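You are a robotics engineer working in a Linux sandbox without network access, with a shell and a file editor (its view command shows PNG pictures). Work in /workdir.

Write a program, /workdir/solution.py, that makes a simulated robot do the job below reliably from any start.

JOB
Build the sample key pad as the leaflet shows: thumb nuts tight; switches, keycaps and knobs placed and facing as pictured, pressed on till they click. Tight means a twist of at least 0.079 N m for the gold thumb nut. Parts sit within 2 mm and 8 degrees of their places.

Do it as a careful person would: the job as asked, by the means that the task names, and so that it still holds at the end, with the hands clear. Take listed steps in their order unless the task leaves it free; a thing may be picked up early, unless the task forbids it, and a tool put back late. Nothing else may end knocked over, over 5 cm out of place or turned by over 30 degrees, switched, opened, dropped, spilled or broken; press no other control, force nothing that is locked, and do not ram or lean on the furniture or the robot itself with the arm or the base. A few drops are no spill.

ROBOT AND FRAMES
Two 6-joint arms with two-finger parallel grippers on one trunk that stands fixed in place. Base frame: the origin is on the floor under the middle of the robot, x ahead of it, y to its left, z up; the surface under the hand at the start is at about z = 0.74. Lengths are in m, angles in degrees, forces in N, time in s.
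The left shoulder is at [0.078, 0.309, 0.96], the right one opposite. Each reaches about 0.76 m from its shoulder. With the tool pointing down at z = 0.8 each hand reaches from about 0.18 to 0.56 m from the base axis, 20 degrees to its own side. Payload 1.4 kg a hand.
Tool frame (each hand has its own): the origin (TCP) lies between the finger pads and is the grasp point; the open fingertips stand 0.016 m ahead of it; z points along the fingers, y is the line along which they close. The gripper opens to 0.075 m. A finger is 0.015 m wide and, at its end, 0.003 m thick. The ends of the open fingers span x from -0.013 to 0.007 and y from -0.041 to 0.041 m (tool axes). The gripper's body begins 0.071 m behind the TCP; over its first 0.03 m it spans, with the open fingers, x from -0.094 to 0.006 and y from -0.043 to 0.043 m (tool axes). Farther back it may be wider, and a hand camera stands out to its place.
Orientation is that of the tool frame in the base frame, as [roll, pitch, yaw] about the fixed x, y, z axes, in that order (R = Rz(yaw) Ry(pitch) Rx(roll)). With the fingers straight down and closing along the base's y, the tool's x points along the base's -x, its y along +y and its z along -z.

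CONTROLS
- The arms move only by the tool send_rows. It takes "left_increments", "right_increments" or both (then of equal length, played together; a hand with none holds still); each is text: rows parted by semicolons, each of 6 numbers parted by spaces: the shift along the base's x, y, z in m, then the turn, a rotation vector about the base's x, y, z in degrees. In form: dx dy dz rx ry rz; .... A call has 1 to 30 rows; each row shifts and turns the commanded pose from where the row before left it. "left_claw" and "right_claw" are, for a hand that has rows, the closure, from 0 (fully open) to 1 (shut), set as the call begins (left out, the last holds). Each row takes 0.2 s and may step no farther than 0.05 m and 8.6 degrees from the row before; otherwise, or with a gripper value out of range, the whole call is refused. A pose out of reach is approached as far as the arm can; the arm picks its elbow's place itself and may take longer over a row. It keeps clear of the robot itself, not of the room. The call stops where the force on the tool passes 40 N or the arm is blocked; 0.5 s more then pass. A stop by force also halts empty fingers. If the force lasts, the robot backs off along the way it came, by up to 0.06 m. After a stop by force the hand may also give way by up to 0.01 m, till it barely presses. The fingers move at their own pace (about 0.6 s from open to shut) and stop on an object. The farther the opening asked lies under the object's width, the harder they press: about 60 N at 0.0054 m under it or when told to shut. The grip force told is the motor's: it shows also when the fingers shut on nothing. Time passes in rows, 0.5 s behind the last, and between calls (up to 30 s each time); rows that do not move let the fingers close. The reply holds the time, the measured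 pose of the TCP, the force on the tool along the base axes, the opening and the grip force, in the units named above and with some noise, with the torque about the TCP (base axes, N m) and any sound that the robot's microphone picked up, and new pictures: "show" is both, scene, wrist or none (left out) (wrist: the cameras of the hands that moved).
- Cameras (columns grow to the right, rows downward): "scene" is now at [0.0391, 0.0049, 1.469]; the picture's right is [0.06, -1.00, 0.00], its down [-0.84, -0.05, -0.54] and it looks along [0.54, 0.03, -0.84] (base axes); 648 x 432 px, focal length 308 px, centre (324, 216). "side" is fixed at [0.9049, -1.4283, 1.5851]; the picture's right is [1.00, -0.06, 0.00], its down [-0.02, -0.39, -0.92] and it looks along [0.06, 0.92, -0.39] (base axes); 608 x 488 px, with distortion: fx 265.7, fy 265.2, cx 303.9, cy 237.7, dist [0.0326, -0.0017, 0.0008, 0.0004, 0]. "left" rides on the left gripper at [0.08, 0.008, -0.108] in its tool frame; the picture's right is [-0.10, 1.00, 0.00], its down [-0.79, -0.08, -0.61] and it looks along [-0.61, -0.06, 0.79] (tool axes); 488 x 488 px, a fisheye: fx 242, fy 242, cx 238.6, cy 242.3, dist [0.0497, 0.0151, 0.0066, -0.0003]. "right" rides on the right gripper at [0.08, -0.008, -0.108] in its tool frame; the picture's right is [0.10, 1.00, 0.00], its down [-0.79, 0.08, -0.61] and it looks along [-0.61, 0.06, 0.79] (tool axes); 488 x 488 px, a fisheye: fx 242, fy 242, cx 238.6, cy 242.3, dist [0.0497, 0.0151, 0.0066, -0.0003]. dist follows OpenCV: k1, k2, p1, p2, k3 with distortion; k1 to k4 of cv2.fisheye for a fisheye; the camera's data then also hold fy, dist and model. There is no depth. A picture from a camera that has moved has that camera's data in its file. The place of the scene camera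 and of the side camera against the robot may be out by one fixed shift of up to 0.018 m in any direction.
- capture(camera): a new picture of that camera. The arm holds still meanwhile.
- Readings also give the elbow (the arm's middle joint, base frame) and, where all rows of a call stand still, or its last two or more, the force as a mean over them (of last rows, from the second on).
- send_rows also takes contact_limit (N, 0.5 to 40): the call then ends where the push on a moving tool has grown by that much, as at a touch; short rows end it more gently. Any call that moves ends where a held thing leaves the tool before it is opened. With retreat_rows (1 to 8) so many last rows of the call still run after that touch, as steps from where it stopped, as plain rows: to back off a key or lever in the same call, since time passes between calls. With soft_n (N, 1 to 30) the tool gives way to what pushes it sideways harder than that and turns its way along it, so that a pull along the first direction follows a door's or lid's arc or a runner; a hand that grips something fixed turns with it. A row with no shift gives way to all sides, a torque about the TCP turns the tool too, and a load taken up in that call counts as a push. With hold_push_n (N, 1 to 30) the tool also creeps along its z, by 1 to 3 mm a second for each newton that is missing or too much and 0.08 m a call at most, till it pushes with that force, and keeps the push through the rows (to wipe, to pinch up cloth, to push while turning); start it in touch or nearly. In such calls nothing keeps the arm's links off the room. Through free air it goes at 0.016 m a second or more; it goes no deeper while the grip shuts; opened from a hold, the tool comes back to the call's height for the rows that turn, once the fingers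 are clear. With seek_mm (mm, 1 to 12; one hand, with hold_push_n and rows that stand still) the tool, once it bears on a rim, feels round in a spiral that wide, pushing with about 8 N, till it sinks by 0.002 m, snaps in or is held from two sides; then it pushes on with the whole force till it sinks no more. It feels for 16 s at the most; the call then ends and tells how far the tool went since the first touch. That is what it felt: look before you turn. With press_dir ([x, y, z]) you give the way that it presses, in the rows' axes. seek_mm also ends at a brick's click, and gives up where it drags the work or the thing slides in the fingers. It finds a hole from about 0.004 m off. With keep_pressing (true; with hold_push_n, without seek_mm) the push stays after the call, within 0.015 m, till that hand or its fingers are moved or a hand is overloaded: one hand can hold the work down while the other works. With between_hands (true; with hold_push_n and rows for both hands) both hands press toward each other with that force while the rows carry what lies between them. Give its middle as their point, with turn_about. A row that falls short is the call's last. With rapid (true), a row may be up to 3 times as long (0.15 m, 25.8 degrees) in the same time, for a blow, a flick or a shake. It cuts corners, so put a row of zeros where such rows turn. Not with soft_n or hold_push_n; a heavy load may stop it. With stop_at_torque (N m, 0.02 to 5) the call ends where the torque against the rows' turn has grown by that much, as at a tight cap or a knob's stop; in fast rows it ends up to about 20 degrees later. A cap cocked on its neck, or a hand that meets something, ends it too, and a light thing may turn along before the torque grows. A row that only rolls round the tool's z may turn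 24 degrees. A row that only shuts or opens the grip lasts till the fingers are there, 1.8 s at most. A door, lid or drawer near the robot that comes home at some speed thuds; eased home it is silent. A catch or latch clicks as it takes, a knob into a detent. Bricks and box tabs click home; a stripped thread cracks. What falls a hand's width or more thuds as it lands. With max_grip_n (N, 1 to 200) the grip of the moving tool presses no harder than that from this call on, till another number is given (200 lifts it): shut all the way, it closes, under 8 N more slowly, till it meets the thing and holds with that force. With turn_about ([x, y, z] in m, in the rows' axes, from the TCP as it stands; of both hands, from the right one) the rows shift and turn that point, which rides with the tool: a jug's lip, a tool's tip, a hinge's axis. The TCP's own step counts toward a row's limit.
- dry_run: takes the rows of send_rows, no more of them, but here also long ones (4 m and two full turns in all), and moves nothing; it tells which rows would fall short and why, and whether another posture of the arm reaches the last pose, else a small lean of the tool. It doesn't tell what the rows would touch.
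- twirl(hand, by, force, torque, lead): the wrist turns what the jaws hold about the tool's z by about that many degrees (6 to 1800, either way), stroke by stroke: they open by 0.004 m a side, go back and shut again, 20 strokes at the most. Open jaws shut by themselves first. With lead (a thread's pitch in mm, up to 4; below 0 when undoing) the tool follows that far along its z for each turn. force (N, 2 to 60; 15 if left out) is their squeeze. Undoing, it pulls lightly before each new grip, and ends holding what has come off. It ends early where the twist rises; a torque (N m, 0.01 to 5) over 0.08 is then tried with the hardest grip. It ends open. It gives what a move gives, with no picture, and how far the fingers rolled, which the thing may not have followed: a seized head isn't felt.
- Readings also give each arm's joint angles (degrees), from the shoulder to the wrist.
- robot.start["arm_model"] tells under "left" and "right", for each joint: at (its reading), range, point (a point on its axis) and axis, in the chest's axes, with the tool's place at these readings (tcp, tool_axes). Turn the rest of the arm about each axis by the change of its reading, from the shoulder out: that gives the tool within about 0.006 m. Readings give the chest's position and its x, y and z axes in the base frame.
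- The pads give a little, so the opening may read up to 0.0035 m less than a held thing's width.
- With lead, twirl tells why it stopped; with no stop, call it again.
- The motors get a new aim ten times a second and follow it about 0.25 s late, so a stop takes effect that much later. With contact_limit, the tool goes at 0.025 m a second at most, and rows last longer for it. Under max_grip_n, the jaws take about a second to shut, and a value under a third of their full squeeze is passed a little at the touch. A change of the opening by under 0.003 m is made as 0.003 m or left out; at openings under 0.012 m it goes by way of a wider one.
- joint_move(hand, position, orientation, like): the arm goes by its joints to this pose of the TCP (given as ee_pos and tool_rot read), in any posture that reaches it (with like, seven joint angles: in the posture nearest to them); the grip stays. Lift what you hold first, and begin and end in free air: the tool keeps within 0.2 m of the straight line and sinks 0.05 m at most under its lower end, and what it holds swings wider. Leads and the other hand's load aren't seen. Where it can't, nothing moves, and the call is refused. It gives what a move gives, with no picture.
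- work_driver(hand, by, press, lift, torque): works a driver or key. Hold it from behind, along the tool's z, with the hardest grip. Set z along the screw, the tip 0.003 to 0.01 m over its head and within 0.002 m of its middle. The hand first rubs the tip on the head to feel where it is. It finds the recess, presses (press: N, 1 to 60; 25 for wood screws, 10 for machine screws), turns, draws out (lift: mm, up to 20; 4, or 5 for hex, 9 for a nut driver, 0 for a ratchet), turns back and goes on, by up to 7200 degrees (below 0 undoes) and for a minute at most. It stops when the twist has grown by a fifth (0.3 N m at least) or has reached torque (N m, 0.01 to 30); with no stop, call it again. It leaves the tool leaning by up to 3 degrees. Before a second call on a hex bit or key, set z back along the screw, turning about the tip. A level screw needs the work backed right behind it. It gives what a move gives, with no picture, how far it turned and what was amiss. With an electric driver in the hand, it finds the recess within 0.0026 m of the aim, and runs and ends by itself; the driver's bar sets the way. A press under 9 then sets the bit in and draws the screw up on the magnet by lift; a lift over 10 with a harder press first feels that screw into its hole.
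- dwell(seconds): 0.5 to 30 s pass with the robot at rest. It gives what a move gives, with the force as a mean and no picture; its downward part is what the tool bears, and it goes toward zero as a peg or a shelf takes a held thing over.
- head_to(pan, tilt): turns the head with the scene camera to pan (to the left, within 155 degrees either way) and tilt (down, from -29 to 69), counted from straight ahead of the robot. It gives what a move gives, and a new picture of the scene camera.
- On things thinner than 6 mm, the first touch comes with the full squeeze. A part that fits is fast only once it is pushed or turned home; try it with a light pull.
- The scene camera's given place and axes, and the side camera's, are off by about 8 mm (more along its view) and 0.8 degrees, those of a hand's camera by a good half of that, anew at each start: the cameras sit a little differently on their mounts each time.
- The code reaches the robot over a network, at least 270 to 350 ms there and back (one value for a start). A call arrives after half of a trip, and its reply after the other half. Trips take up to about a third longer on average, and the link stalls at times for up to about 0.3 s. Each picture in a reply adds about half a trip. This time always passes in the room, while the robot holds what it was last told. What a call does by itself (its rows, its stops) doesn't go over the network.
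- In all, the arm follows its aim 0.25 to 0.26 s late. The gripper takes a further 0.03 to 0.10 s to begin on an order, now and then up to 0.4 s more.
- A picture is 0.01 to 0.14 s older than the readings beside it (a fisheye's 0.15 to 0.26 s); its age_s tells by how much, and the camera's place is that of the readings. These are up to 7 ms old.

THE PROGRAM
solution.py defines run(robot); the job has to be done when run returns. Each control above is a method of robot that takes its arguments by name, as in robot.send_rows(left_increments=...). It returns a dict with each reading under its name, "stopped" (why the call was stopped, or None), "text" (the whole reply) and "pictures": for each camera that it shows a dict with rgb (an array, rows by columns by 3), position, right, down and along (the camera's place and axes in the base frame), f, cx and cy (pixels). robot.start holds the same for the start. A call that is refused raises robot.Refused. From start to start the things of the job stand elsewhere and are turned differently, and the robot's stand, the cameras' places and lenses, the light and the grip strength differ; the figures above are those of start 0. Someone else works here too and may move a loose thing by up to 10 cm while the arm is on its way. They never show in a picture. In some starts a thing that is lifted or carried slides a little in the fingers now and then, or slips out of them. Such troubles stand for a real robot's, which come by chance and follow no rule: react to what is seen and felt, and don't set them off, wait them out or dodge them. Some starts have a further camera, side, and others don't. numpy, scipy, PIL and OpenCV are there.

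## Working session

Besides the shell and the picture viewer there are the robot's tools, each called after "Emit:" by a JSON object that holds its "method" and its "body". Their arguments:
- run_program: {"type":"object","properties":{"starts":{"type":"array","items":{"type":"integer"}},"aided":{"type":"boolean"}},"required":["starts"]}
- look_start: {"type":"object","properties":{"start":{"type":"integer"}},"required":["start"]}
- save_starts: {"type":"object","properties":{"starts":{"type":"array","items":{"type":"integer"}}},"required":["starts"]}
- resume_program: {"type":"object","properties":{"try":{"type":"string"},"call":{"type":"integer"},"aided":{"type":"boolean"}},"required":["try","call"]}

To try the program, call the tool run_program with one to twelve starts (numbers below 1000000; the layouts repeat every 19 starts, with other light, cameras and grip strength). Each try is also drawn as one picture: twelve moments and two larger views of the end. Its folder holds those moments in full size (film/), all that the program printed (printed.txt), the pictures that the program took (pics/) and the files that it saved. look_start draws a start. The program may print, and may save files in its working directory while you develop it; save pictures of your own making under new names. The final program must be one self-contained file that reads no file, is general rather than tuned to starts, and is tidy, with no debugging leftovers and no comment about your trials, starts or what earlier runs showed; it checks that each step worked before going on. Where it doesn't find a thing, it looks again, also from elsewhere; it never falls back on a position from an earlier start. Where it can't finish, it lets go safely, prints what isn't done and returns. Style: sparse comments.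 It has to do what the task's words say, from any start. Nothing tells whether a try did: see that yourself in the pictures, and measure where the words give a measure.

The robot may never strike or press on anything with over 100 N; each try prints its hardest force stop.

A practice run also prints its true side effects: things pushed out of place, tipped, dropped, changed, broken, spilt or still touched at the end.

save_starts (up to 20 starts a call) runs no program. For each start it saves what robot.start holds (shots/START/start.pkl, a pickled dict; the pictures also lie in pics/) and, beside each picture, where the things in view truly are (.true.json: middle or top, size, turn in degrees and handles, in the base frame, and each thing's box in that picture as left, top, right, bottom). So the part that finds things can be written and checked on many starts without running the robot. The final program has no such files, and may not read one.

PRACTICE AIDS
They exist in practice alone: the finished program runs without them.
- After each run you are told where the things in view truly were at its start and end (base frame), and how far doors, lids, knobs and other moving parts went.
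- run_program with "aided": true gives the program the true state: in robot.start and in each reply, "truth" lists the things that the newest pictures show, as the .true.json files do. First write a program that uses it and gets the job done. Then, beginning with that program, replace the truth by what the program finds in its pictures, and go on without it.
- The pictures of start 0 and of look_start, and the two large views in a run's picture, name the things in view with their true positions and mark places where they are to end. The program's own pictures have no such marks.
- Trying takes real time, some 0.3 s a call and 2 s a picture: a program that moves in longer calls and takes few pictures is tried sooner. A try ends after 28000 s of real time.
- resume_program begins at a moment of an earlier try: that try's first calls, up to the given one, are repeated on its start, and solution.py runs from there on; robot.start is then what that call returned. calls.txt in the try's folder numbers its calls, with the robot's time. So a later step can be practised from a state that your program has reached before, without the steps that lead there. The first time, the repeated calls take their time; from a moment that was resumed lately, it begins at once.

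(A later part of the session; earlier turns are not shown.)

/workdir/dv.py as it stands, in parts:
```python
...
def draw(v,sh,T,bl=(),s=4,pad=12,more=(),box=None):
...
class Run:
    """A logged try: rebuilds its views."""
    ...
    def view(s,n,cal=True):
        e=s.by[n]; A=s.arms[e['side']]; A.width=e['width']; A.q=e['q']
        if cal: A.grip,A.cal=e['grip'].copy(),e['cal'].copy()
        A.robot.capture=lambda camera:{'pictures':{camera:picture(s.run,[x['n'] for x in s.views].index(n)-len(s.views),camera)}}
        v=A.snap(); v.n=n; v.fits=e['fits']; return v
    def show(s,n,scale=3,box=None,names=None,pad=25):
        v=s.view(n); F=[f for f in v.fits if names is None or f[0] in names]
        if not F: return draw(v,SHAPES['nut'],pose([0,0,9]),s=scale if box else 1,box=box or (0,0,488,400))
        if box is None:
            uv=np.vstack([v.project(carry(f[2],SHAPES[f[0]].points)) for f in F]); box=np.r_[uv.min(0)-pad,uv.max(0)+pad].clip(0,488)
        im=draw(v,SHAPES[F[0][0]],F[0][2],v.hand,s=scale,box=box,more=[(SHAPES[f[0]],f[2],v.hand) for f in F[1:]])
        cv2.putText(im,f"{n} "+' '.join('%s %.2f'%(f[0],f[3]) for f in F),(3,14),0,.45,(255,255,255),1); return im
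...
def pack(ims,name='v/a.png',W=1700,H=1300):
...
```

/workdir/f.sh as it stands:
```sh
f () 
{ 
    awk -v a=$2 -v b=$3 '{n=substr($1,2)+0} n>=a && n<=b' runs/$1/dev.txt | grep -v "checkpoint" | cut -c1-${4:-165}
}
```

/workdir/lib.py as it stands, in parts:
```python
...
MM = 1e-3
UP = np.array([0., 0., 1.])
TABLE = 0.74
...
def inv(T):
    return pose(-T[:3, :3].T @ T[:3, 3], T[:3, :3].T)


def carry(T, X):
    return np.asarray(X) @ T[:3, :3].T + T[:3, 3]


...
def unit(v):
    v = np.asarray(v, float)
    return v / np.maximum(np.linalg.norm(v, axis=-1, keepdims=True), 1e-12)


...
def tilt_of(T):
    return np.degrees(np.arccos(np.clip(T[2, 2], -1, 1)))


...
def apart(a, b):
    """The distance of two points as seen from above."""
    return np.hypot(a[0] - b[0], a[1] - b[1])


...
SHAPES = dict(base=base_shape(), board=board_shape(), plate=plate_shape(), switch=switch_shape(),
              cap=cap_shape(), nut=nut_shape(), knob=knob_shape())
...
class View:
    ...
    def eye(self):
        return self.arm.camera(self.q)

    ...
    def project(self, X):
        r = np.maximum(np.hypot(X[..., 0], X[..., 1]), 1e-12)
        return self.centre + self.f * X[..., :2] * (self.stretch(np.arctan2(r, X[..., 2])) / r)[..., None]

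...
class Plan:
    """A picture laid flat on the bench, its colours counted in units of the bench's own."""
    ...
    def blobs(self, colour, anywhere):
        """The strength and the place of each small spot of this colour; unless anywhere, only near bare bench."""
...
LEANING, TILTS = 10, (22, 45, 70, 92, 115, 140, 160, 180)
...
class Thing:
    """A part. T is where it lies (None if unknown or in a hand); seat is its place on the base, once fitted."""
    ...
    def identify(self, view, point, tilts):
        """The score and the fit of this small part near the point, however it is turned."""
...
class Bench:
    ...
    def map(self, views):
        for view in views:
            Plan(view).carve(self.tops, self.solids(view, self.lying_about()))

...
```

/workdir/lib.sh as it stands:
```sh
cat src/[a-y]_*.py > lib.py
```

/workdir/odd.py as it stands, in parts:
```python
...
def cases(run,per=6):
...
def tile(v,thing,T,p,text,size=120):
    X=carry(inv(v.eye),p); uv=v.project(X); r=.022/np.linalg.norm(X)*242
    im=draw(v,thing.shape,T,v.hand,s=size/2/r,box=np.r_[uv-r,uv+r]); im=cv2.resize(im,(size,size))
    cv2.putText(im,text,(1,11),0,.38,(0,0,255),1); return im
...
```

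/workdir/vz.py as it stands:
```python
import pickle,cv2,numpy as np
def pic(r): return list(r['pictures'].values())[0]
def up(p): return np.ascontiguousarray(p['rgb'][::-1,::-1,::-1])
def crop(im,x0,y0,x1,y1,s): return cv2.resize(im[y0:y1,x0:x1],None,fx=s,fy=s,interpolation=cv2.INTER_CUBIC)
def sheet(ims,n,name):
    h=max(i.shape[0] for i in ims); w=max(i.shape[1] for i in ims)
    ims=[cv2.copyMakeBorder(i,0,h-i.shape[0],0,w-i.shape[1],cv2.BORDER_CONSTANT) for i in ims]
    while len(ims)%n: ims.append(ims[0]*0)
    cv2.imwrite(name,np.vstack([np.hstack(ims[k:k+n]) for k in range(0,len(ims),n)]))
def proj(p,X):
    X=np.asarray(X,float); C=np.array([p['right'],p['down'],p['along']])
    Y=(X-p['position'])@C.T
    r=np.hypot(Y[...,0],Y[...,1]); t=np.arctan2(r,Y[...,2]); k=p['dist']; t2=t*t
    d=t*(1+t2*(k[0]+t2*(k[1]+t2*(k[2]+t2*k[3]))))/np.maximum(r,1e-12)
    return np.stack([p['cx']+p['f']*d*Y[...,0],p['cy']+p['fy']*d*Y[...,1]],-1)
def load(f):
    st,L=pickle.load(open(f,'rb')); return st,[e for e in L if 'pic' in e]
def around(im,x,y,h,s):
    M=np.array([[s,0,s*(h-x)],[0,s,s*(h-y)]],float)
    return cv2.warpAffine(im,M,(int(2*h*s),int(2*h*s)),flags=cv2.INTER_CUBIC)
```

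```bash
cd /workdir; cat exp/trace.py | head -150; cat dv.py | head -60; ls runs/057_start218; sed -n '286,300p' runs/057_start218/calls.txt | cut -c1-250
```

```text
def mmdeg(d):
    return np.r_[d[:3] / MM, np.degrees(d[3:])].round(1)


def trace(cls, name, after=None, before=None):
    old = getattr(cls, name)

    def new(self, *a, **k):
        b = before(self, *a, **k) if before else None
        r = old(self, *a, **k)
        if after:
            after(self, r, b, *a, **k)
        return r
    setattr(cls, name, new)


def desc(arm, P):
    h = yaw_of(P @ pose(R=rz(90))) - 90
    return '%s at %s swing %d tilt %d' % (arm.side, (P[:3, 3] / MM).round(), wrap(h - arm.bearing(P[:3, 3])), np.degrees(np.arccos(np.clip(-P[2, 2], -1, 1))))


def true_of(thing):
    key = {'base': 'pad base', 'board': 'pad board', 'plate': 'switch plate'}.get(thing.kind) or thing.colour
    ts = [t for t in REC.truth or [] if key in t['name'] and (thing.long or thing.kind.replace('cap', 'keycap') in t['name'])]
    return [(t['centre'], t['yaw'], t['tilt']) for t in ts]


trace(Job, 'step', before=lambda s, *a: say('=== STEP', *a))
trace(Job, 'get_bearings', lambda s, r, b, arm: say('bearings', arm.side, np.degrees(arm.cal[:6]), 'missing', [t.name for t in s.long + s.small if t.T is None and t.seat is None],
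                                                    'sightings', len(s.calibration.sightings)))
trace(Job, 'site', lambda s, r, b: say('site', r[0][:2, 3], yaw_of(r[0]), [t.name for t in r[1]]))
trace(Job, 'plan', lambda s, r, b, t, g: say('plan', t.name, 'tilt %d' % tilt_of(t.T), desc(r[0], t.T @ r[1]), 'clash %d' % s.clash_meter(t)(t.T @ r[1]), 'direct' if r[2] is None else 'via ' + desc(r[0], r[2] @ r[1])))
trace(Job, 'confirm', lambda s, r, b, arm, t: say('  confirm', t.name, r, 'pics', REC.n - b[1], 'q %.2f' % VIEWS[-1]['fits'][-1][3], 'moved', mmdeg(offset(b[0], t.T))), lambda s, arm, t: (t.T, REC.n))
trace(Job, 'grip', before=lambda s, arm, t, G: say('  grip miss', ((carry(t.T @ G, TIP) - carry(arm.tool(), TIP)) / MM).round(1), 'q %.2f' % VIEWS[-1]['fits'][-1][3], 'floor %.1f' % ((carry(t.T, t.corners)[:, 2].min() - TABLE) / MM), 'tip %.1f' % ((fingertip(arm.tool(), t.opening) - TABLE) / MM)),
      after=lambda s, r, b, arm, t, G: say('  grip', r, 'w %.1f' % (arm.width / MM), *(['off', mmdeg(offset(np.eye(4), arm.hold @ t.squared(G)))] if r else [])))
trace(Job, 'see_held', lambda s, r, b, v: say('    held q', ['%.2f' % f[3] for f in v.fits[-2:]], mmdeg(offset(b, v.arm.hold))), lambda s, v: v.arm.hold)
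trace(Job, 'see_pad', lambda s, r, b, v, *a: say('    pad', r and ('q %.2f' % r.quality, mmdeg(offset(s.base.T, v.eye @ r.T)))))
trace(Job, 'sight', lambda s, r, b, arm, seat, *h: say('  sight', 'T' if h else '', 'vis %.1f' % s.landing(arm, s.base.T @ seat)[1], 'layer', mmdeg(offset(s.base.T @ seat, r))[[0, 1, 5]], 'part', mmdeg(offset(r, arm.tool() @ arm.hold))))
trace(Job, 'peck', lambda s, r, b, arm, T, shift, rim, *a, **k: say('  peck aim', shift.round(1), 'landed', r[0].round(1), 'over rim %.1f' % (r[1] - rim), 'Fz %.1f' % arm.force[2]))
trace(Arm, 'press', lambda s, r, b, p, f: say('  press', f, 'Fz %.1f' % s.force[2], 'moved', ((s.tool() - b)[:3, 3] / MM).round(1)), lambda s, *a: s.tool())
trace(Arm, 'spin', lambda s, r, b, st, ax, a0, a1, *a, **k: a1 < a0 and say('  spin %d %d' % (a0, a1), 'lag %.1f' % np.degrees(s.command[5] - s.q[5]), 'Tz', s.reply[s.side + '_ft_torque'][2], 'w %.1f' % (s.width / MM), 'at', ((s.tool() - st)[:3, 3] / MM).round(1)))
trace(Job, 'put', lambda s, r, b, arm, T: say('  put', b.name, mmdeg(offset(T, b.T))), lambda s, arm, T: arm.held)
trace(Job, 'search', lambda s, r, b, t, *a: say('  found', t.name, t.place, 'tilt %d' % tilt_of(t.T), true_of(t)), lambda s, t, *a: say('  SEARCH', t.name))
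trace(Job, 'misfit', lambda s, r, b, arm, t, seat: say('  sits', t.name, r is None, 'q %.2f' % VIEWS[-1]['fits'][-1][3], mmdeg(offset(*VIEWS[-1]['fits'][-1][1:3])), true_of(t), true_of(s.base)))
trace(Job, 'push', before=lambda s, *a: say('  PUSH'))
Job.report = lambda s, e: isinstance(e, Stuck) or say('  ERROR', traceback.format_exc())
trace(Job, 'census', lambda s, r, b, *a: say('  census', [(t.name, t.place) for t in s.small if t.T is not b[t]]), lambda s, *a: {t: t.T for t in s.small})
CUR = {}
trace(Job, 'pick', before=lambda s, arm, t, G: CUR.update(G=G))
trace(Job, 'see', lambda s, r, b, v, t, sig: sig[0] < .0035 and say('    try q %.2f' % r.quality, 'arm', ((carry(t.T @ CUR['G'], TIP) - carry(v.arm.tool(), TIP)) / MM).round(1), 'fit', ((v.eye @ r.T - t.T)[:3, 3] / MM).round(1)))
_init = Stuck.__init__
Stuck.__init__ = lambda s, m: (_init(s, m), say('  STUCK', m))[0]
_recover = Job.recover
LAST = [None]


def recover(self):
    if len(self.steps) != LAST[0]:
        LAST[0] = len(self.steps)
        checkpoint(self, '%02d' % (15 - len(self.steps)))
        if 15 - len(self.steps) >= UNTIL:
            raise KeyboardInterrupt
    _recover(self)


Job.recover = recover


def main(robot):
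    job = restore(RESUME) if RESUME else Job(robot)
    try:
        job.build()
        if job.steps:
            print('Stopped:', job.steps[0])
            say('STOPPED', job.steps[0])
        if REC.truth and job.base.T is not None and not any(a.held for a in job.arms):
            job.look(job.arms[1], job.base.place, 0, 10, .2)
            say('FINAL', [(t['name'], t['centre'], t['yaw'], t['tilt']) for t in REC.truth])
        job.finish()
        say('END')
    except KeyboardInterrupt:
        pass


def run(robot):
    dev_run(robot, main)
from lib import *
from vz import sheet,load,pickle,around,up
np.set_printoptions(precision=2,suppress=True,linewidth=170)
def draw(v,sh,T,bl=(),s=4,pad=12,more=(),box=None):
    i=v.visible(sh,T,list(bl)); uv=v.project(carry(T,sh.points[i]))
    if not len(uv): uv=v.project(carry(T,sh.points))
    lo=np.floor(uv.min(0)-pad); hi=uv.max(0)+pad
    if box is not None: lo,hi=np.array(box[:2],float),np.array(box[2:],float)
    M=np.array([[s,0,-s*lo[0]],[0,s,-s*lo[1]]],float)
    im=cv2.warpAffine((255*(v.rgb[:,:,::-1]*v.gain/255).clip(0,1)**.8).astype(np.uint8),M,tuple(((hi-lo)*s).astype(int)),flags=cv2.INTER_CUBIC)
    for pts,col in [(uv,(0,255,255))]+[(v.project(carry(T2,s2.points[v.visible(s2,T2,list(b2))])),(255,0,255)) for s2,T2,b2 in more]:
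        for u in ((pts-lo)*s).round().astype(int): cv2.rectangle(im,tuple(u),tuple(u+(s>3)),col,-1)
    return np.ascontiguousarray(im[::-1,::-1])
class Fake:
    def __init__(s,st): s.start=st
def mkview(arm,e):
    arm.read(e['r']); arm.robot.capture=lambda camera:{'pictures':{camera:e['pic']}}
    return arm.snap()
import json,os
def picture(run,k,side):
    fs=sorted({int(f.split('_')[0]) for f in os.listdir(f'runs/{run}/pics')}); fs=[f for f in fs if f>0]; n=fs[k]
    p=json.load(open(f'runs/{run}/pics/{n:03d}_{side}.json')); p['rgb']=cv2.imread(f'runs/{run}/pics/{n:03d}_{side}.png')[:,:,::-1].copy(); return p
class Run:
    """A logged try: rebuilds its views."""
    def __init__(s,run):
        s.run=run; s.start,s.log,s.views=pickle.load(open(f'runs/{run}/log.pkl','rb'))
        if 'arm_model' not in s.start or len(s.start['pictures'])<3:
            import glob
            for f in sorted(glob.glob('runs/*_'+run.split('_')[1]+'/log.pkl'))[::-1]:
                st=pickle.load(open(f,'rb'))[0]
                if 'arm_model' in st and len(st['pictures'])>=3: s.start=st; break
        s.arms={k:Arm(Fake(s.start),k) for k in ('left','right')}; s.by={e['n']:e for e in s.views}
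    def view(s,n,cal=True):
        e=s.by[n]; A=s.arms[e['side']]; A.width=e['width']; A.q=e['q']
        if cal: A.grip,A.cal=e['grip'].copy(),e['cal'].copy()
        A.robot.capture=lambda camera:{'pictures':{camera:picture(s.run,[x['n'] for x in s.views].index(n)-len(s.views),camera)}}
        v=A.snap(); v.n=n; v.fits=e['fits']; return v
    def show(s,n,scale=3,box=None,names=None,pad=25):
        v=s.view(n); F=[f for f in v.fits if names is None or f[0] in names]
        if not F: return draw(v,SHAPES['nut'],pose([0,0,9]),s=scale if box else 1,box=box or (0,0,488,400))
        if box is None:
            uv=np.vstack([v.project(carry(f[2],SHAPES[f[0]].points)) for f in F]); box=np.r_[uv.min(0)-pad,uv.max(0)+pad].clip(0,488)
        im=draw(v,SHAPES[F[0][0]],F[0][2],v.hand,s=scale,box=box,more=[(SHAPES[f[0]],f[2],v.hand) for f in F[1:]])
        cv2.putText(im,f"{n} "+' '.join('%s %.2f'%(f[0],f[3]) for f in F),(3,14),0,.45,(255,255,255),1); return im
if 'pad' not in SHAPES: SHAPES['pad']=Shape().add(SHAPES['base']).add(SHAPES['board'], pose([0, 0, RAILS * MM])).add(SHAPES['plate'], pose([0, 0, (RAILS + BOARD_THICK) * MM]))
def pack(ims,name='v/a.png',W=1700,H=1300):
    out=np.zeros((H,W,3),np.uint8); x=y=h=0; w=0
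    for im in ims:
        im=im[:H,:W]
        if x+im.shape[1]>W: x=0;y+=h;h=0
        if y+im.shape[0]>H: break
        out[y:y+im.shape[0],x:x+im.shape[1]]=im; x+=im.shape[1]; h=max(h,im.shape[0]); w=max(w,x)
    cv2.imwrite(name,out[:y+h,:w])
calls.txt
ck_fresh.pkl
ck_surveyed.pkl
dev.txt
film
film.png
log.pkl
pics
printed.txt
sent.pkl
solution.py
286 646.1 s capture
287 647.6 s send_rows
288 649.3 s send_rows
289 649.6 s capture
290 651.7 s send_rows
291 653.6 s send_rows
292 655.5 s send_rows
293 657.4 s send_rows
294 659.3 s send_rows
295 661.2 s send_rows
296 663.1 s send_rows
297 665.0 s send_rows
298 666.9 s send_rows
299 668.7 s send_rows
300 675.1 s send_rows
```

```bash
cd /workdir; cat src/i_job.py src/z_run.py
```

```text
# ---------------------------------------------------------------- building the key pad

# In mm: the heights on the base at which a part sits home and at which it meets the rim of its place,
# how far off it is set on that rim to feel its height, and how near it has to be to go in.
Mate = namedtuple('Mate', 'home rim aside play')
MATES = dict(board=Mate(RAILS, STUD_TOP, 0, .9), plate=Mate(RAILS + BOARD_THICK, STUD_TOP, 0, .9),
             nut=Mate(PLATE_TOP, STUD_TOP, 4.5, .9), switch=Mate(18.6, PLATE_TOP, 4, .9),
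             cap=Mate(30, 33.3, 5, 1.2), knob=Mate(24.6, 36, 5.5, .8))
DOUBT = 3.6  # mm by which a picture may misjudge a height
BENT = np.radians(38)  # an elbow straighter than this is too vague for fitting parts
SWING, STROKES = 104, 11
TIGHT, WRIST_FRICTION = .079, .065  # N m


class Hole:
    """Where a hole may still be, as a cloud of guesses of its shift and turn, thinned out by each miss."""

    def __init__(self, play, lever):
        self.scale = np.array([1, 1, np.radians(lever)]) / play
        self.guesses = np.random.default_rng(0).standard_t(5, (500, 3)) * [.9, .8, .5 if lever > 20 else 0]
        self.guesses[0], self.weights = 0, np.ones(500)

    def near(self, offsets):
        return np.exp(-.5 * (((self.guesses - offsets[..., None, :]) * self.scale) ** 2).sum(-1))

    def likeliest(self):
        return self.guesses[np.argmax(self.near(self.guesses) @ self.weights)]

    def not_at(self, where):
        self.weights *= 1 - .85 * self.near(where)


class Job(Handler):
    def __init__(self, robot):
        super().__init__(robot)
        self.home, self.misjudged = None, 0
        self.flaws, self.buttons, self.snapped = [], {}, 0
        self.steps = [('base', None, 0), ('board', None, 0), ('plate', None, 0)] + \
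            [('nut', 'gold', x) for x in STUDS] + [('switch', c, x) for c, x in zip(SWITCHES, KEYS)] + \
            [('cap', c, x) for c, x in zip(CAPS, KEYS)] + [('knob', 'silver', x) for x in SHAFTS]

    @property
    def clicks(self):
        return sum(arm.clicks for arm in self.arms)

    @property
    def clicked(self):
        """Whether the part at hand has snapped home, and whatever popped off meanwhile has too."""
        return self.clicks > self.snapped

    def build(self):
        while self.steps:
            for attempt in range(8):
                try:
                    self.recover()
                    for arm in self.arms[len(self.ready):1 if self.home is None and attempt < 3 else 2]:
                        self.get_bearings(arm)
                    self.step(*self.steps[0])
                    break
                except Exception as trouble:
                    self.report(trouble)
            else:
                return
            self.steps.pop(0)

    def report(self, trouble):
        print('Trouble:', trouble)

    def step(self, kind, colour, x):
        if kind == 'base':
            return self.place_base()
        if self.base.T is None or not close(self.home, self.base.T, 25, 15):
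            self.place_base()
        seat = pose([x * MM, 0, MATES[kind].home * MM])
        spare = [t for t in self.long + self.small if (t.kind, t.colour) == (kind, colour) and t.seat is None]
        thing = min(spare, key=lambda t: 9 if t.T is None else apart(t.place, carry(self.base.T, seat[:3, 3])))
        arm, seat = self.fetch(thing, self.goal_finder(thing, seat))
        self.misjudged, self.snapped = 0, max(self.snapped, self.clicks)
        if thing.long:
            self.thread(arm, seat)
            askew = self.misfit(arm, thing, seat)
            if askew is not None:
                thing.rests(askew)
                raise Stuck('the %s does not sit right' % thing.name)
        elif kind == 'nut':
            self.screw_on(arm, seat)
        else:
            self.press_on(arm, seat)
        thing.seat, self.base.shape = seat, Shape().add(self.base.shape).add(thing.shape, seat)

    def site(self):
        """The best place for the base within reach of both hands, and the things that lie in its way."""
        self.heights()
        room, things, best = room_map(self.tops > 0), self.lying_about(self.base), []
        for x, y, yaw in product(np.arange(.315, .37, .01), np.arange(-.05, .065, .01), range(-20, 21, 5)):
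            T = pose([x, y, TABLE], rz(yaw - 90))
            outline = carry(T, self.base.outline)
            blockers = [t for t in things if apart(t.place, (x, y)) < .25
                        and (np.abs(carry(inv(T) @ t.T, t.outline)[:, :2]) < [.109, .041]).all(1).any()]
            cost = 700 * np.hypot(1.5 * (x - .32), y) + .8 * abs(yaw) + sum(100 if t.long else 30 for t in blockers)
            if outline[:, 0].min() > .282:
                best.append((cost + 2e4 * max(0, .012 - room[cells(outline)].min()), T, blockers))
        return min(best, key=lambda b: b[0])[1:]

    def place_base(self):
        if self.base.T is None:
            self.search(self.base)
        views = None
        for _ in range(14):
            site, blockers = self.site()
            self.reserved = footprint(carry(site, self.base.corners), .02)
            if blockers:
                self.fetch(min(blockers, key=lambda t: not t.long))
            elif views is None:
                points = carry(site, [[-.045, 0, 0], [.045, 0, 0]])
                views = [v for p, swing in zip(points, (-40, 40)) for v in self.look(self.spotter(p), p, swing, 0, .21)]
                self.census(views, self.reserved)
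            else:
                break
        else:
            raise Stuck('cannot clear a place for the base')

        def goal_for(arm, G):
            return next((T for T in (site, site @ pose(R=rz(180)))
                         if all(arm.reaches(lifted(T @ G, dz)) is not None for dz in (0, .03))), None)
        self.put(*self.fetch(self.base, goal_for))
        if apart(self.base.place, site[:3, 3]) > .015:
            raise Stuck('the base is not where it was put')
        self.home = self.base.T

    def goal_finder(self, thing, seat):
        """A function that gives the seat, turned if the part allows, to which an arm can bring it with a grip."""
        seats, known = [seat @ pose(R=rz(a)) for a in range(0, 360, max(thing.symmetry, 15))], {}

        def suits(arm, S):
            P = self.base.T @ S
            if thing.kind == 'nut':
                bearing = arm.bearing(P[:3, 3])
                if abs(wrap(yaw_of(P) + 180 - bearing - SWING)) > 7.6:
                    return False
                poses = [pose(P[:3, 3], facing(bearing + a)) for a in np.linspace(-SWING, SWING, 9)]
            elif thing.long or abs(S[0, 1]) < .1:
                poses = [P]
            else:
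                return False
            key = arm, tuple(P.round(2).ravel())
            if key not in known:
                postures = (arm.reaches(T, 4) for T in poses + [lifted(P, .03)])
                known[key] = all(q is not None and q[2] > BENT for q in postures) and \
                    (not thing.long or self.beside(arm, P, 4))
            return known[key]

        def goal_for(arm, G):
            if G[2, 2] > -(.8 if thing.long else .99):
                return None
            return next((S for S in seats if suits(arm, S @ G)), None)
        return goal_for

    def beside(self, arm, P, margin):
        """Tool poses within reach, raised and to either side of P, from which a long part does not hide the base."""
        poses = [pose(self.base.T[:3, :3] @ [0, y, .026]) @ P for y in (-.045, .045)]
        return [T for T in poses if arm.reaches(T, margin) is not None]

    def see_pad(self, view, blockers, prior=None):
        """A fit of the base with all that is on it, or None."""
        T, sigma = (upright(self.base.T), spread(3, .3, 1.5, 1.5)) if prior is None else (prior, spread(1, .2, .7, .05))
        sigma[3] /= 6  # so narrow a thing shows little of its roll
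        fit = view.locate(self.base.shape, inv(view.eye) @ T, sigma, view.hand + blockers)
        return fit if fit.quality > .38 else None

    def sight(self, arm, seat, rim=None):
        """Where the seat is, from a picture that also shows the part in the hand.

        A part that rests on a rim of known height (mm) tells by how much the pictures misjudge heights.
        """
        kind = arm.held.kind
        for _ in range(4):
            view = arm.snap()
            blockers = self.see_held(view)
            fit = self.see_pad(view, blockers)
            if fit:
                last, self.base.T = self.base.T, view.eye @ fit.T
                if close(last, self.base.T, 4, 2):
                    break
        else:
            self.search(self.base, self.base.place)
            raise Stuck('the base has been moved')
        seen = self.landing(arm, self.base.T @ seat)[1]
        if rim is not None and abs(rim - seen) < DOUBT:
            self.misjudged = seen - rim
        if self.misjudged:
            ray = carry(self.base.T, seat[:3, 3]) - view.eye[:3, 3]
            felt = pose(ray / ray[2] * self.misjudged * MM) @ self.base.T
            fit = self.see_pad(view, blockers, felt) or Fit(inv(view.eye) @ felt)
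        layer = dict(nut=self.base, knob=self.board).get(kind, self.plate)
        T = fit.T
        if self.plate.seat is not None:
            at = np.eye(4) if layer is self.base else layer.seat
            others = [s for t in self.long + self.small if t is not layer and t.seat is not None
                      for s in moved(t.shape.solids, T @ t.seat)]
            fit = view.refine(SHAPES[layer.kind], T @ at, T @ at, spread(.5, .02, .3, .02), view.hand + blockers + others)
            T = fit.T @ inv(at) if fit.quality > .4 else T
        target = view.eye @ T @ seat
        return lifted(target, (self.landing(arm, target)[1] - seen + self.misjudged) * MM)

    def run_up(self, arm, T):
        """Tool poses that bring the part down to T rolling, so that the sideways joints come to rest alike each time."""
        roll = turn(rz(arm.bearing(T[:3, 3]))[:, 0] * np.radians(2))
        return pose(T[:3, 3] + .005 * UP, roll @ T[:3, :3]) @ inv(arm.hold), T @ inv(arm.hold)

    def peck(self, arm, target, shift, rim, depth=11):
        """Come down on the target, shifted (mm, mm, degrees). Returns how far off it the part stops, and how high."""
        T = target @ pose([shift[0] * MM, shift[1] * MM, rim * MM], rz(shift[2]))
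        P, now = T @ inv(arm.hold), arm.tool()
        arm.go(lifted(now, max(0, P[2, 3] + .006 - now[2, 3])), *self.run_up(arm, lifted(T, .004)),
               lifted(P, -depth * MM), step=.0035)
        if arm.dropped() and not self.clicked:
            raise Stuck('the %s slipped out' % arm.held.name)
        return self.landing(arm, target)

    def landing(self, arm, target):
        d = offset(target, arm.tool() @ arm.hold)
        return np.r_[d[:2] / MM, np.degrees(d[5])], d[2] / MM

    def thread(self, arm, seat):
        """Lower the board or the plate over both studs."""
        mate = MATES[arm.held.kind]
        rim, hole, bias = mate.rim - mate.home, Hole(mate.play, STUDS[1]), np.zeros(3)
        for attempt in range(16):
            if attempt % 8 == 0:
                P = self.base.T @ seat @ inv(arm.hold)
                sides = self.beside(arm, P, 1) or [lifted(P, .026)]
                side = min(sides, key=lambda T: T[:3, 0] @ T[:3, 3]) @ arm.hold
                arm.go(lifted(arm.tool(), .015 * bool(attempt)), step=.008)
                self.travel(arm, lifted(side, .005) @ inv(arm.hold))
                arm.go(*self.run_up(arm, side), step=.0035)
                target = self.sight(arm, seat)
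                arm.go(target @ pose([0, 0, (rim + 12) * MM]) @ inv(arm.hold), step=.01)
            aim = hole.likeliest()
            landed, height = self.peck(arm, target, aim + bias, rim, 7)
            if height < rim - 2.5:
                arm.go(lifted(arm.tool(), -(min(height, 9) + 8) * MM), step=.004)
                self.see_held(arm.snap())
                if np.abs(carry(inv(target) @ arm.tool() @ arm.hold, np.outer(STUDS, [MM, 0, 0]))[:, 2]).max() < .005:
                    return self.let_go(arm)
            hole.not_at(landed)
            bias += .5 * (aim - landed).clip(-2, 2)
        raise Stuck('the %s does not go over the studs' % arm.held.name)

    def entries(self, arm, seat):
        """Feel for the seat with a small part. Yields the seat's pose each time that the part has sunk in or clicked."""
        kind = arm.held.kind
        mate, axes = MATES[kind], inv(seat)[:3, :3]
        rim, hole, bias = mate.rim - mate.home, Hole(mate.play, 0), np.zeros(3)
        shy = axes[:, 0] * (kind == 'cap')  # away from the cap before it
        self.travel(arm, self.base.T @ seat @ pose([0, 0, (rim + 14) * MM]) @ inv(arm.hold))
        target, level = self.sight(arm, seat), False
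        for attempt in range(20):
            aim = hole.likeliest() + .3 * shy if level else axes[:, 1] * mate.aside + 1.8 * shy
            landed, height = self.peck(arm, target, aim + bias, rim)
            if not self.clicked and height > rim - (2 if level else DOUBT):
                bias[:2] = (bias + (.5 if level else .3) * (aim - landed).clip(-2, 2))[:2].clip(-3, 3)
                if kind != 'nut' and np.hypot(*landed[:2]) < 1.5 and height < rim + .5:
                    arm.press(target[:3, 3], 11)
                target = self.sight(arm, seat, None if level else rim)
                landed, height = self.landing(arm, target)
            if self.clicked or height < rim - 1.5:
                yield target
            elif height > rim + 2:
                bias += .6 * shy
            if level:
                hole.not_at(landed * [1, 1, 0])
            level = attempt % 8 < 7 and height < rim + 1.8 and (level or np.hypot(*landed[:2]) > 2.5)
        raise Stuck('the %s does not go in' % arm.held.name)

    def bear_down(self, arm, point, forces):
        for force in forces:
            if not self.clicked:
                arm.press(point, force)
                if arm.stopped:
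                    break

    def press_on(self, arm, seat):
        """Press the part in with the grip and, if the fingertips meet the plate before it clicks, from above."""
        thing, mate, x = arm.held, MATES[arm.held.kind], seat[0, 3]
        for target in self.entries(arm, seat):
            self.bear_down(arm, target[:3, 3], (11, 18, 24))
            if self.clicked:
                break
            arm.press(target[:3, 3], 5)
            landed, height = self.landing(arm, self.sight(arm, seat))
            if height < mate.rim - mate.home - 1.5 and np.hypot(*landed[:2]) < 2:
                break
        R, top = arm.tool()[:3, :3], carry(arm.tool() @ arm.hold, thing.corners[:, 2].max() * UP)
        self.buttons[x] = arm, inv(self.base.T) @ pose(top - R @ TIP, R)
        self.let_go(arm)
        for key in [x] + sorted(self.buttons, key=lambda key: abs(key - x)) + [x]:
            if not self.clicked:
                self.push(*self.buttons[key])
        if not self.clicked:
            if self.misfit(arm, thing, seat) is not None:
                self.search(thing, top * [1, 1, 0] + TABLE * UP)
                raise Stuck('the %s has come off' % thing.name)
            self.flaws.append('the %s has not clicked' % thing.name)
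        self.snapped = self.clicks

    def push(self, arm, button):
        """Press on the top of a fitted part with shut fingers."""
        P = self.base.T @ button
        self.travel(arm, lifted(P, .014), 0)
        arm.jaws(0)
        arm.go(lifted(P, -.007), step=.0035)
        self.bear_down(arm, carry(P, TIP), (18, 24, 29, 33))
        arm.relax()
        arm.go(lifted(P, .018), step=.008)

    def caught(self, arm, seat):
        """Whether the nut has taken the thread: under a light pull it stays down, or brings the pad up with it."""
        low = arm.tool()
        arm.go(lifted(low, .007), step=.004)
        if (arm.tool() - low)[2, 3] < .0035:
            return True
        arm.go(lifted(low, .016), step=.004)
        view, x = arm.snap(), seat[0, 3]
        raised = pose([-x, 0, 0], turn([0, -(arm.tool() - low)[2, 3] / (2 * x), 0])) @ pose([x, 0, 0])
        left, taken = (view.locate(self.base.shape, inv(view.eye) @ self.base.T @ T, spread(2, 1), view.hand).quality
                       for T in (np.eye(4), raised))
        return taken > max(left, .3)

    def screw_on(self, arm, seat):
        nut = arm.held
        for _ in self.entries(arm, seat):
            start = arm.tool()
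            axis = (start @ arm.hold)[:3, 3]
            lead = wrap(yaw_of(start) + 180 - arm.bearing(axis))
            first, last = min(0, SWING - lead), -SWING - lead
            arm.spin(start, axis, 0, last, 3, 8)
            if self.caught(arm, seat):
                break
            self.travel(arm, lifted(start, .015))
        arm.send([arm.solve(pose(axis, rz(last)) @ pose(-axis) @ start, arm.q)] * 2)
        start = start @ pose([(inv(start) @ [*axis, 1])[0] + .001, 0, 0])  # the nut in the middle of the pads
        arm.held = None
        for stroke in range(1, 3 * STROKES):
            arm.spin(start, axis, last, first, 0, 20, 2, claw=nut.opening + .002, rapid=True)
            turned = self.tighten(arm, start, axis, first) if stroke >= STROKES else first
            if turned is None:
                break
            arm.spin(start, axis, turned, last, 0, 16, 5, claw=0, max_grip_n=8, rapid=True)
            if arm.stopped or arm.width < .009:
                arm.jaws(nut.opening + .012)
                arm.go(pose(axis, rz(last)) @ pose(-axis) @ start, step=.004)
        else:
            self.flaws.append('a nut is not tight')
        arm.held = nut
        self.let_go(arm)

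    def tighten(self, arm, start, axis, angle):
        """Turn the nut a little at a time with a hard grip. Returns None once it is tight, else the angle reached."""
        arm.jaws(0)
        twists = [0]
        for _ in range(10):
            arm.spin(start, axis, angle, angle - 4, 0, 2)
            angle -= 4
            twists.append(abs(arm.command[5] - arm.q[5]) * STIFFNESS[5] - WRIST_FRICTION)
            if np.mean(twists[-2:]) > 2.5 * TIGHT:
                return None
        return None if np.mean(sorted(twists)[-2:]) > 2 * TIGHT else angle

    def misfit(self, arm, thing, seat):
        """None if the thing is seen to sit on its seat, else its likeliest pose."""
        whole = Shape().add(self.base.shape).add(thing.shape, seat)
        for attempt in range(3):
            view = next(iter(self.look(arm, self.base.place, 70 * (-1) ** attempt, 0, .2)), None) if attempt else None
            view = view or arm.snap()
            T = inv(view.eye) @ upright(self.base.T)
            T = view.locate(whole, T, spread(2, .3, 1, 1.5), view.hand).T @ seat
            sigma = spread(2, 2) if thing.long else spread(1, 2, 3, 1)
            fit = view.locate(thing.shape, T, sigma, view.hand + moved(self.base.shape.solids, T @ inv(seat)))
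            score = fit.quality if thing.long else thing.judge(view, Fit(fit.T, count=fit.count, quality=fit.quality)) + .15
            if score > .5 and close(T, fit.T, 3.5, 2.5 if thing.long else 7):
                return None
        return view.eye @ fit.T

    def finish(self):
        """Leave nothing in the hands, and the hands clear."""
        for tidy in (self.recover, self.recover, self.recover, lambda: [self.park(arm) for arm in self.arms]):
            try:
                tidy()
            except Exception as trouble:
                self.report(trouble)


def run(robot):
    job = Job(robot)
    job.build()
    job.finish()
    left = job.flaws + [(colour + ' ' if colour else '') + kind for kind, colour, _ in job.steps]
    if left:
        print('Not done:', ', '.join(left))
```

```bash
cd /workdir; . ./f.sh; f 057_start218 231 262 200; cat dev.py | sed -n 1,120p
```

```text
[231 514s] bearings right [ 0.61 -0.64  0.89  1.88 -1.93  2.75] missing ['silver knob'] sightings 103
[231 514s] plan brown switch tilt 0 right at [ 451. -146.  761.] swing 36 tilt 0 clash 39 via right at [ 402. -152.  761.] swing -23 tilt 0
[236 541s]   confirm brown switch False pics 4 q 0.56 moved [0. 0. 0. 0. 0. 0.]
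[236 541s]   SEARCH brown switch
[242 562s]   found brown switch [ 0.46 -0.12  0.75] tilt 0 [([0.477, -0.136, 0.752], -125.0, 0)]
[242 562s] plan brown switch tilt 0 right at [ 463. -125.  762.] swing -56 tilt 0 clash 0 via right at [ 402. -152.  761.] swing -23 tilt 0
[244 568s]   confirm brown switch True pics 1 q 0.51 moved [ 0.7  1.7  0.1 -0.   0.2  0.8]
[246 571s]     try q 0.50 arm [ 0.1  0.1 -2. ] fit [-0.9  0.7  0.4]
[248 575s]     try q 0.49 arm [-1.1 -1.1 -2.5] fit [-0.   0.1  0.5]
[250 579s]     try q 0.52 arm [ 0.7  1.1 -2.2] fit [ 0.3 -1.8  0.4]
[252 582s]     try q 0.49 arm [ 1.9 -1.3 -2.4] fit [-0.  -0.4  0.5]
[254 586s]     try q 0.55 arm [-1.7 -1.1 -2.5] fit [-0.2 -0.4  0.3]
[256 590s]     try q 0.50 arm [ 0.3  0.5 -2.3] fit [-0.   0.7  0.4]
[258 593s] plan brown switch tilt 0 right at [ 463. -124.  758.] swing -58 tilt 14 clash 0 via right at [ 399. -152.  758.] swing -23 tilt 14
[260 596s]   confirm brown switch True pics 1 q 0.54 moved [ 0.7  0.5  0.3 -0.1 -0.1  0.6]
[262 600s]     try q 0.54 arm [ 0.8  0.5 -6.2] fit [-1.7  0.6  0.4]


# ================================================================ DEV ONLY
import pickle, resource, os, time, traceback
np.set_printoptions(precision=2, suppress=True, linewidth=170)


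class Rec:
    def __init__(self, robot):
        self.robot, self.start, self.Refused, self.n, self.log, self.truth = robot, robot.start, robot.Refused, 0, [], robot.start.get('truth')
        self.t = 0

    def __getattr__(self, name):
        if name.startswith('__'):

        def call(**kw):
            self.n += 1
            r = getattr(self.robot, name)(**kw)
            self.t = r.get('time_s', self.t)
            if r.get('truth'):
                self.truth = r['truth']
            self.log.append((self.n, name, kw, {k: v for k, v in r.items() if k != 'pictures'}))
            extra = [l for l in r.get('text', '').split('\n') if l and not l.startswith(('stops so far', 'left_', 'right_', 'time_s', 'chest', 'head pan', 'left joints', 'right joints'))]
            if extra and name != 'capture':
                say('   >>', name, ' | '.join(extra)[:300])
            return r
        return call


REC = None
VIEWS = []


def say(*a):
    with open('dev.txt', 'a') as f:
        print('[%d %.0fs]' % (REC.n, REC.t), *a, file=f)


_snap = Arm.snap


def snap(self):
    v = _snap(self)
    v.n, v.fits = REC.n, []
    VIEWS.append(dict(n=REC.n, side=self.side, q=v.q, width=self.width, grip=self.grip.copy(), cal=self.cal.copy(), fits=v.fits))
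    return v


Arm.snap = snap
_locate = View.locate


def locate(self, shape, T, sigma, blockers, *a, **k):
    f = _locate(self, shape, T, sigma, blockers, *a, **k)
    name = next((n for n, s in SHAPES.items() if s is shape), 'pad' if len(shape.solids) > 9 else None)
    if name and hasattr(self, 'fits'):
        self.fits.append((name, T, f.T, f.quality, f.count))
    return f


View.locate = locate


_send = Arm.send
SENT = []


def send(self, commands, *a, **k):
    text = _send(self, commands, *a, **k)
    r = self.reply
    SENT.append((REC.n, self.side, self.command.copy(), self.q.copy(), np.r_[r[self.side + '_ft_force'], r[self.side + '_ft_torque']]))
    return text


Arm.send = send


class Pk(pickle.Pickler):
    def persistent_id(self, o):
        if o is REC:
            return 'robot'
        for n, s in SHAPES.items():
            if o is s:
                return 'shape:' + n
        if isinstance(o, type) and globals().get(o.__name__) is o:
            return 'class:' + o.__name__


class Un(pickle.Unpickler):
    def persistent_load(self, k):
        return REC if k == 'robot' else SHAPES[k[6:]] if k.startswith('shape:') else globals()[k[6:]]


def checkpoint(job, name):
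    with open('ck_%s.pkl' % name, 'wb') as f:
        Pk(f).dump((REC.n, job))
    say('checkpoint', name)


def restore(path):
    REC.n, job = Un(open(path, 'rb')).load()
    job.__dict__.setdefault('home', job.base.T)
    for k, v in dict(flaws=[], buttons={}, snapped=0, misjudged=0).items():
        job.__dict__.setdefault(k, v)
    job.misjudged = 0
    for a in job.arms:
        a.__dict__.setdefault('clicks', 0)
    for t in job.long + job.small:
        for k, v in Thing(t.kind, t.colour).__dict__.items():
            if k not in t.__dict__ or k == 'spec':
                setattr(t, k, v)
    return job


def dev_run(robot, main):
    global REC
    REC = Rec(robot)
    t0 = time.time()
    try:
```

```bash
cd /workdir; export OMP_NUM_THREADS=1 OPENBLAS_NUM_THREADS=1; sh lib.sh; cat > q1.py <<'E'
from dv import *
import sys
R=Run(sys.argv[1]); ims=[]
for n in map(int,sys.argv[2:]):
    v=R.view(n); F=v.fits[-1:]
    if F:
        uv=v.project(carry(F[0][2],np.array([[0,0,.007]])))[0]
        box=np.r_[uv-65,uv+65].clip(0,488)
        im=draw(v,SHAPES[F[0][0]],F[0][2],v.hand,s=3,box=box)
        cv2.putText(im,f"{n} %s %.2f"%(F[0][0],F[0][3]),(3,14),0,.45,(255,255,255),1)
    else: im=R.show(n)
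    ims.append(im)
pack(ims)
E
python3 q1.py 057_start218 233 244 246 256 260 262 272 278 280 282 286 289
```

```text
(no output)
```

View /workdir/v/a.png

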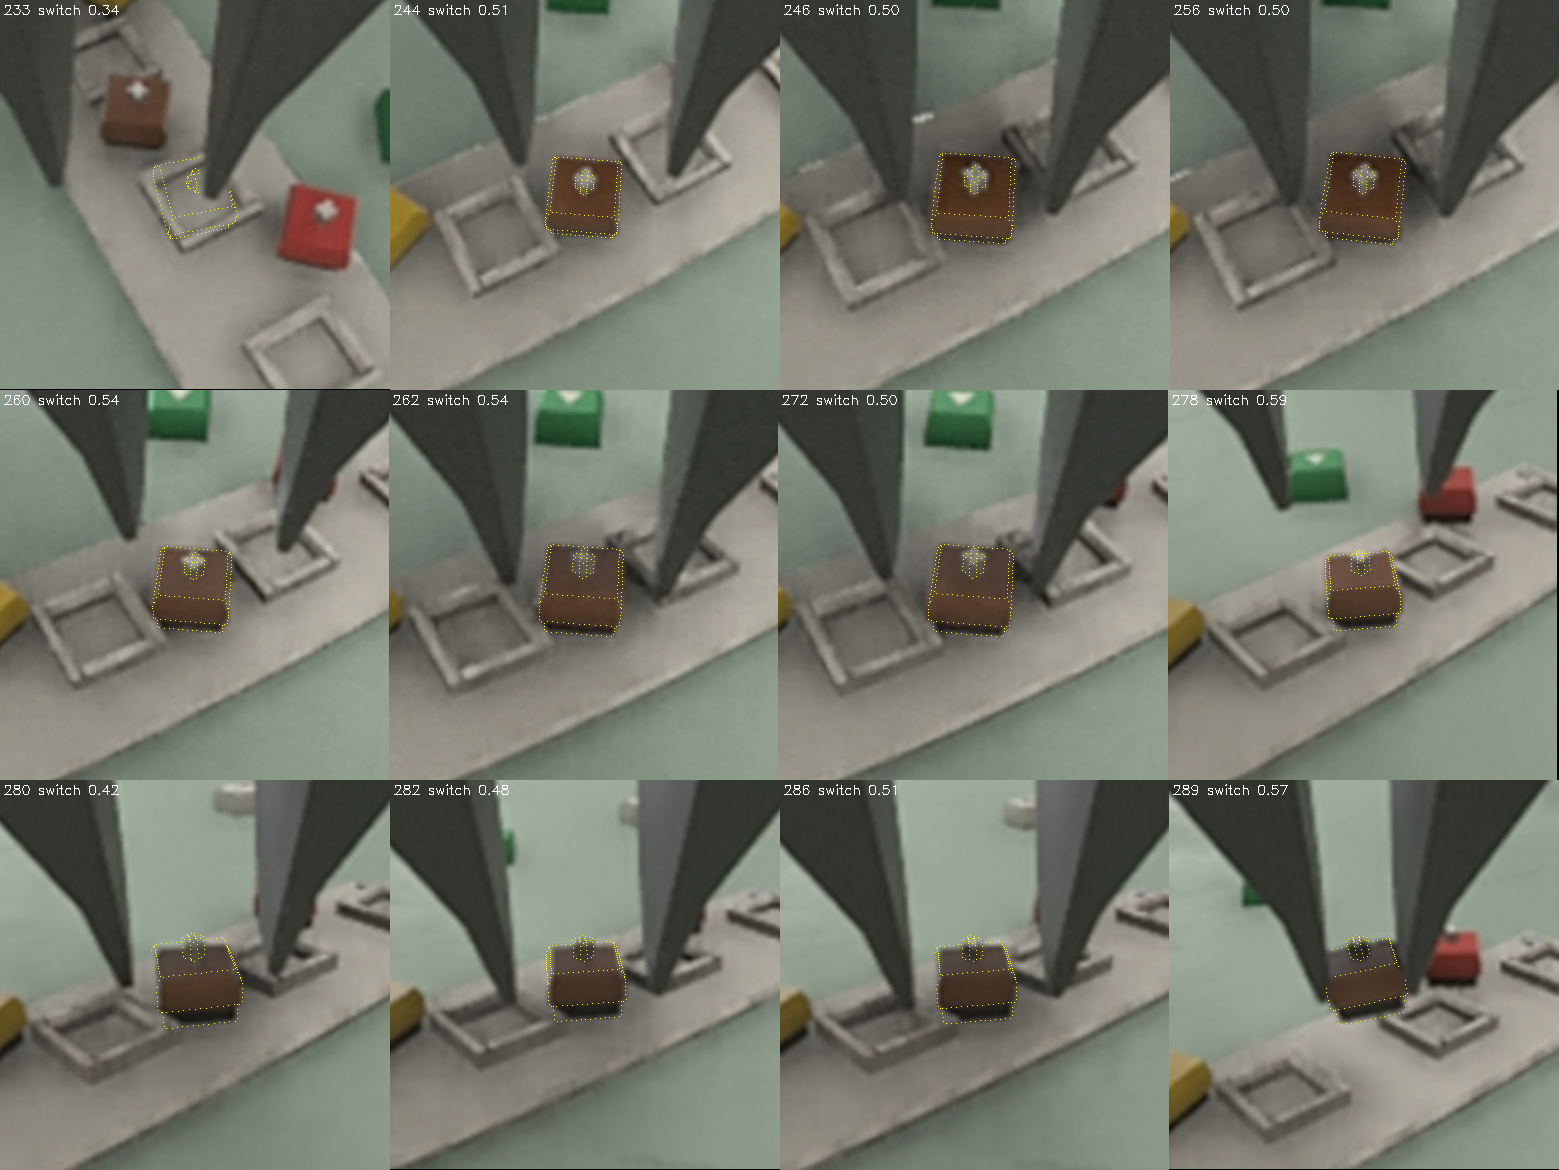

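```bash
cd /workdir; export OMP_NUM_THREADS=1 OPENBLAS_NUM_THREADS=1; . ./f.sh; f 057_start222 357 470 200 | head -50; cat odd.py
```

```text
[357 751s] CASE yellow switch known True calls 317 354 secs 72 attempts 1 ([0.436, -0.179, 0.752], 'tilt', 0, 'foot', 0.744)
[357 751s]   SEARCH brown switch
[418 926s]   found brown switch [ 0.47 -0.15  0.75] tilt 147 [([0.466, -0.144, 0.747], 118.0, 145)]
[418 926s] plan brown switch tilt 147 right at [ 476. -152.  757.] swing 8 tilt 0 clash 11 via right at [ 371. -139.  756.] swing 3 tilt 49
[423 937s]   confirm brown switch False pics 4 q 0.34 moved [0. 0. 0. 0. 0. 0.]
[423 937s]   SEARCH brown switch
"""Dataset of oddly lying parts from scramble runs: cases(run) -> [(name, centre, tilt, [view numbers])]"""
from dv import *
import re,ast,sys,time
from ds import _U
def cases(run,per=6):
    R=Run(run); txt=open(f'runs/{run}/dev.txt').read()
    n0=int(re.search(r'\[(\d+) \d+s\] checkpoint fresh',txt).group(1)); n1=int(re.search(r'\[(\d+) \d+s\] checkpoint surveyed',txt).group(1))
    _,(J,done)=_U(open(f'runs/{run}/ck_surveyed.pkl','rb')).load()
    for a in J.arms: R.arms[a.side].cal=a.cal.copy(); R.arms[a.side].grip=a.grip.copy()
    tb=[t for l in R.log for t in l[3].get('truth') or [] if t['name']=='key pad base'][0]
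    W=upright(J.base.mark.T)@inv(pose([*tb['centre'][:2],TABLE],rz(tb['yaw'])))
    out=[]
    for m in re.finditer(r"DROPPED (\w+ \w+) .*-> (\(.*\))",txt):
        c,_,tilt,_,foot=ast.literal_eval(m.group(2)); name=m.group(1)
        g=re.search(r'\[(\d+) \d+s\] plan '+name,txt[txt.index('checkpoint surveyed'):]); last=int(g.group(1)) if g else 9999
        p=carry(W,c); ns=[]
        for e in R.views:
            if n0<e['n']<=last and e['n']+1 not in R.by and e['width']>.07:
                A=R.arms[e['side']]; X=carry(inv(A.camera(e['q'])),p)
                if np.linalg.norm(X)<.3 and unit(X)[2]>.75 and not hidden(moved(hand_shape(.075).solids,A.grip),X[None],.012)[0] and not any(np.abs(e['q']-R.by[k]['q']).max()<.02 for k in ns): ns.append(e['n'])
        out.append((name,p,tilt,foot,ns[:per]))
    return R,J,out
def tile(v,thing,T,p,text,size=120):
    X=carry(inv(v.eye),p); uv=v.project(X); r=.022/np.linalg.norm(X)*242
    im=draw(v,thing.shape,T,v.hand,s=size/2/r,box=np.r_[uv-r,uv+r]); im=cv2.resize(im,(size,size))
    cv2.putText(im,text,(1,11),0,.38,(0,0,255),1); return im
if __name__=='__main__':
    ims=[]
    for run in sys.argv[1:]:
        R,J,C=cases(run)
        for name,p,tilt,foot,ns in C:
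            thing=Thing(*name.split()[::-1]); row=[]; t0=time.time()
            for n in ns:
                v=R.view(n,False)
                bl=[b for b in Plan(v,7*MM).blobs(thing.colour,False) if apart(b[1],p)<.015]
                point=bl[0][1] if bl else p*[1,1,0]+TABLE*UP
                s0,_=thing.identify(v,point,[0])
                s,f=thing.identify(v,point,(0,)+TILTS); T=thing.seen(v,f)
                row.append('%s%.2f/%.2f t%3d e%2d'%('b' if bl else '-',s0,s,tilt_of(T),apart(carry(T,thing.middle),p)/MM)); ims.append(tile(v,thing,f.T,p,'%d %.2f t%d'%(tilt,s,tilt_of(T))))
            ims+=[np.zeros((120,120,3),np.uint8)]*(7-len(ns))
            print('%-13s t%3d z%d'%(name,tilt,round((foot-TABLE)/MM)),' | '.join(row),'%.1fs'%((time.time()-t0)/max(1,len(ns))),flush=True)
    pack(ims,'v/a.png',1680,1320)
```

```bash
cd /workdir; export OMP_NUM_THREADS=1 OPENBLAS_NUM_THREADS=1; time python3 odd.py 057_start222 057_start220; cp v/a.png v/b.png;  python3 q1.py 057_start222 416 418 420 421 422 423 425 426 428 429 431 432
```

```text
red switch    t  0 z4 b0.73/0.74 t  0 e 3 | b0.74/0.74 t  0 e 4 4.0s
yellow switch t  0 z4 b0.73/0.72 t  0 e 4 3.9s
brown switch  t145 z-4 -0.03/0.51 t129 e 3 | --0.07/0.58 t152 e 4 3.9s
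orange cap    t 64 z4 --0.29/0.96 t176 e15 | --0.57/1.01 t177 e17 | --0.32/0.89 t174 e15 | --0.58/1.01 t177 e16 | --0.45/0.98 t179 e16 | --0.47/0.94 t179 e16 3.7s
gold nut      t  0 z0 --0.38/-0.23 t 63 e20 | --0.28/-0.22 t 42 e 2 | --0.37/-0.37 t  0 e 0 | --0.37/-0.37 t  0 e 0 | --0.33/-0.17 t 48 e22 | --0.37/-0.37 t  0 e 0 2.6s
red switch    t162 z2 --0.07/0.51 t158 e 3 | --0.04/0.54 t147 e 4 4.2s
blue switch   t 75 z-1 b0.30/0.75 t 73 e 2 | b0.38/0.70 t 74 e 0 | b0.33/0.69 t 73 e 1 | b0.35/0.71 t 74 e 0 | b0.11/0.78 t 77 e 1 | b0.11/0.79 t 75 e 1 4.3s
real	1m33.878s
user	1m25.544s
sys	0m2.509s
Traceback (most recent call last):
  File "/workdir/q1.py", line 5, in <module>
    v=R.view(n); F=v.fits[-1:]
  File "/workdir/dv.py", line 34, in view
    e=s.by[n]; A=s.arms[e['side']]; A.width=e['width']; A.q=e['q']
      ~~~~^^^
KeyError: 416
```

```bash
cd /workdir; export OMP_NUM_THREADS=1 OPENBLAS_NUM_THREADS=1; cat > q2.py <<'E'
from odd import *
run,name=sys.argv[1:3]; a,b=map(int,sys.argv[3:5])
R,J,C=cases(run); p=[c for c in C if c[0]==name][0][1]; thing=Thing(*name.split()[::-1]); ims=[]
for e in R.views:
    n=e['n']
    if a<=n<=b and (n+1 not in R.by or len(sys.argv)>5):
        v=R.view(n); X=carry(inv(v.eye),p)
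        if np.linalg.norm(X)<.3 and unit(X)[2]>.7:
            bl=[b for b in Plan(v,7*MM).blobs(thing.colour,False) if apart(b[1],p)<.015]
            s,f=thing.identify(v,bl[0][1] if bl else p*[1,1,0]+TABLE*UP,(0,)+TILTS)
            ims.append(tile(v,thing,f.T,p,'%d %s %.2f q%.2f t%d'%(n,'b' if bl else '-',s,f.quality,tilt_of(v.eye@f.T)),240))
pack(ims[:21])
E
python3 q2.py 057_start222 "brown switch" 357 440 x
```

```text
(no output)
```

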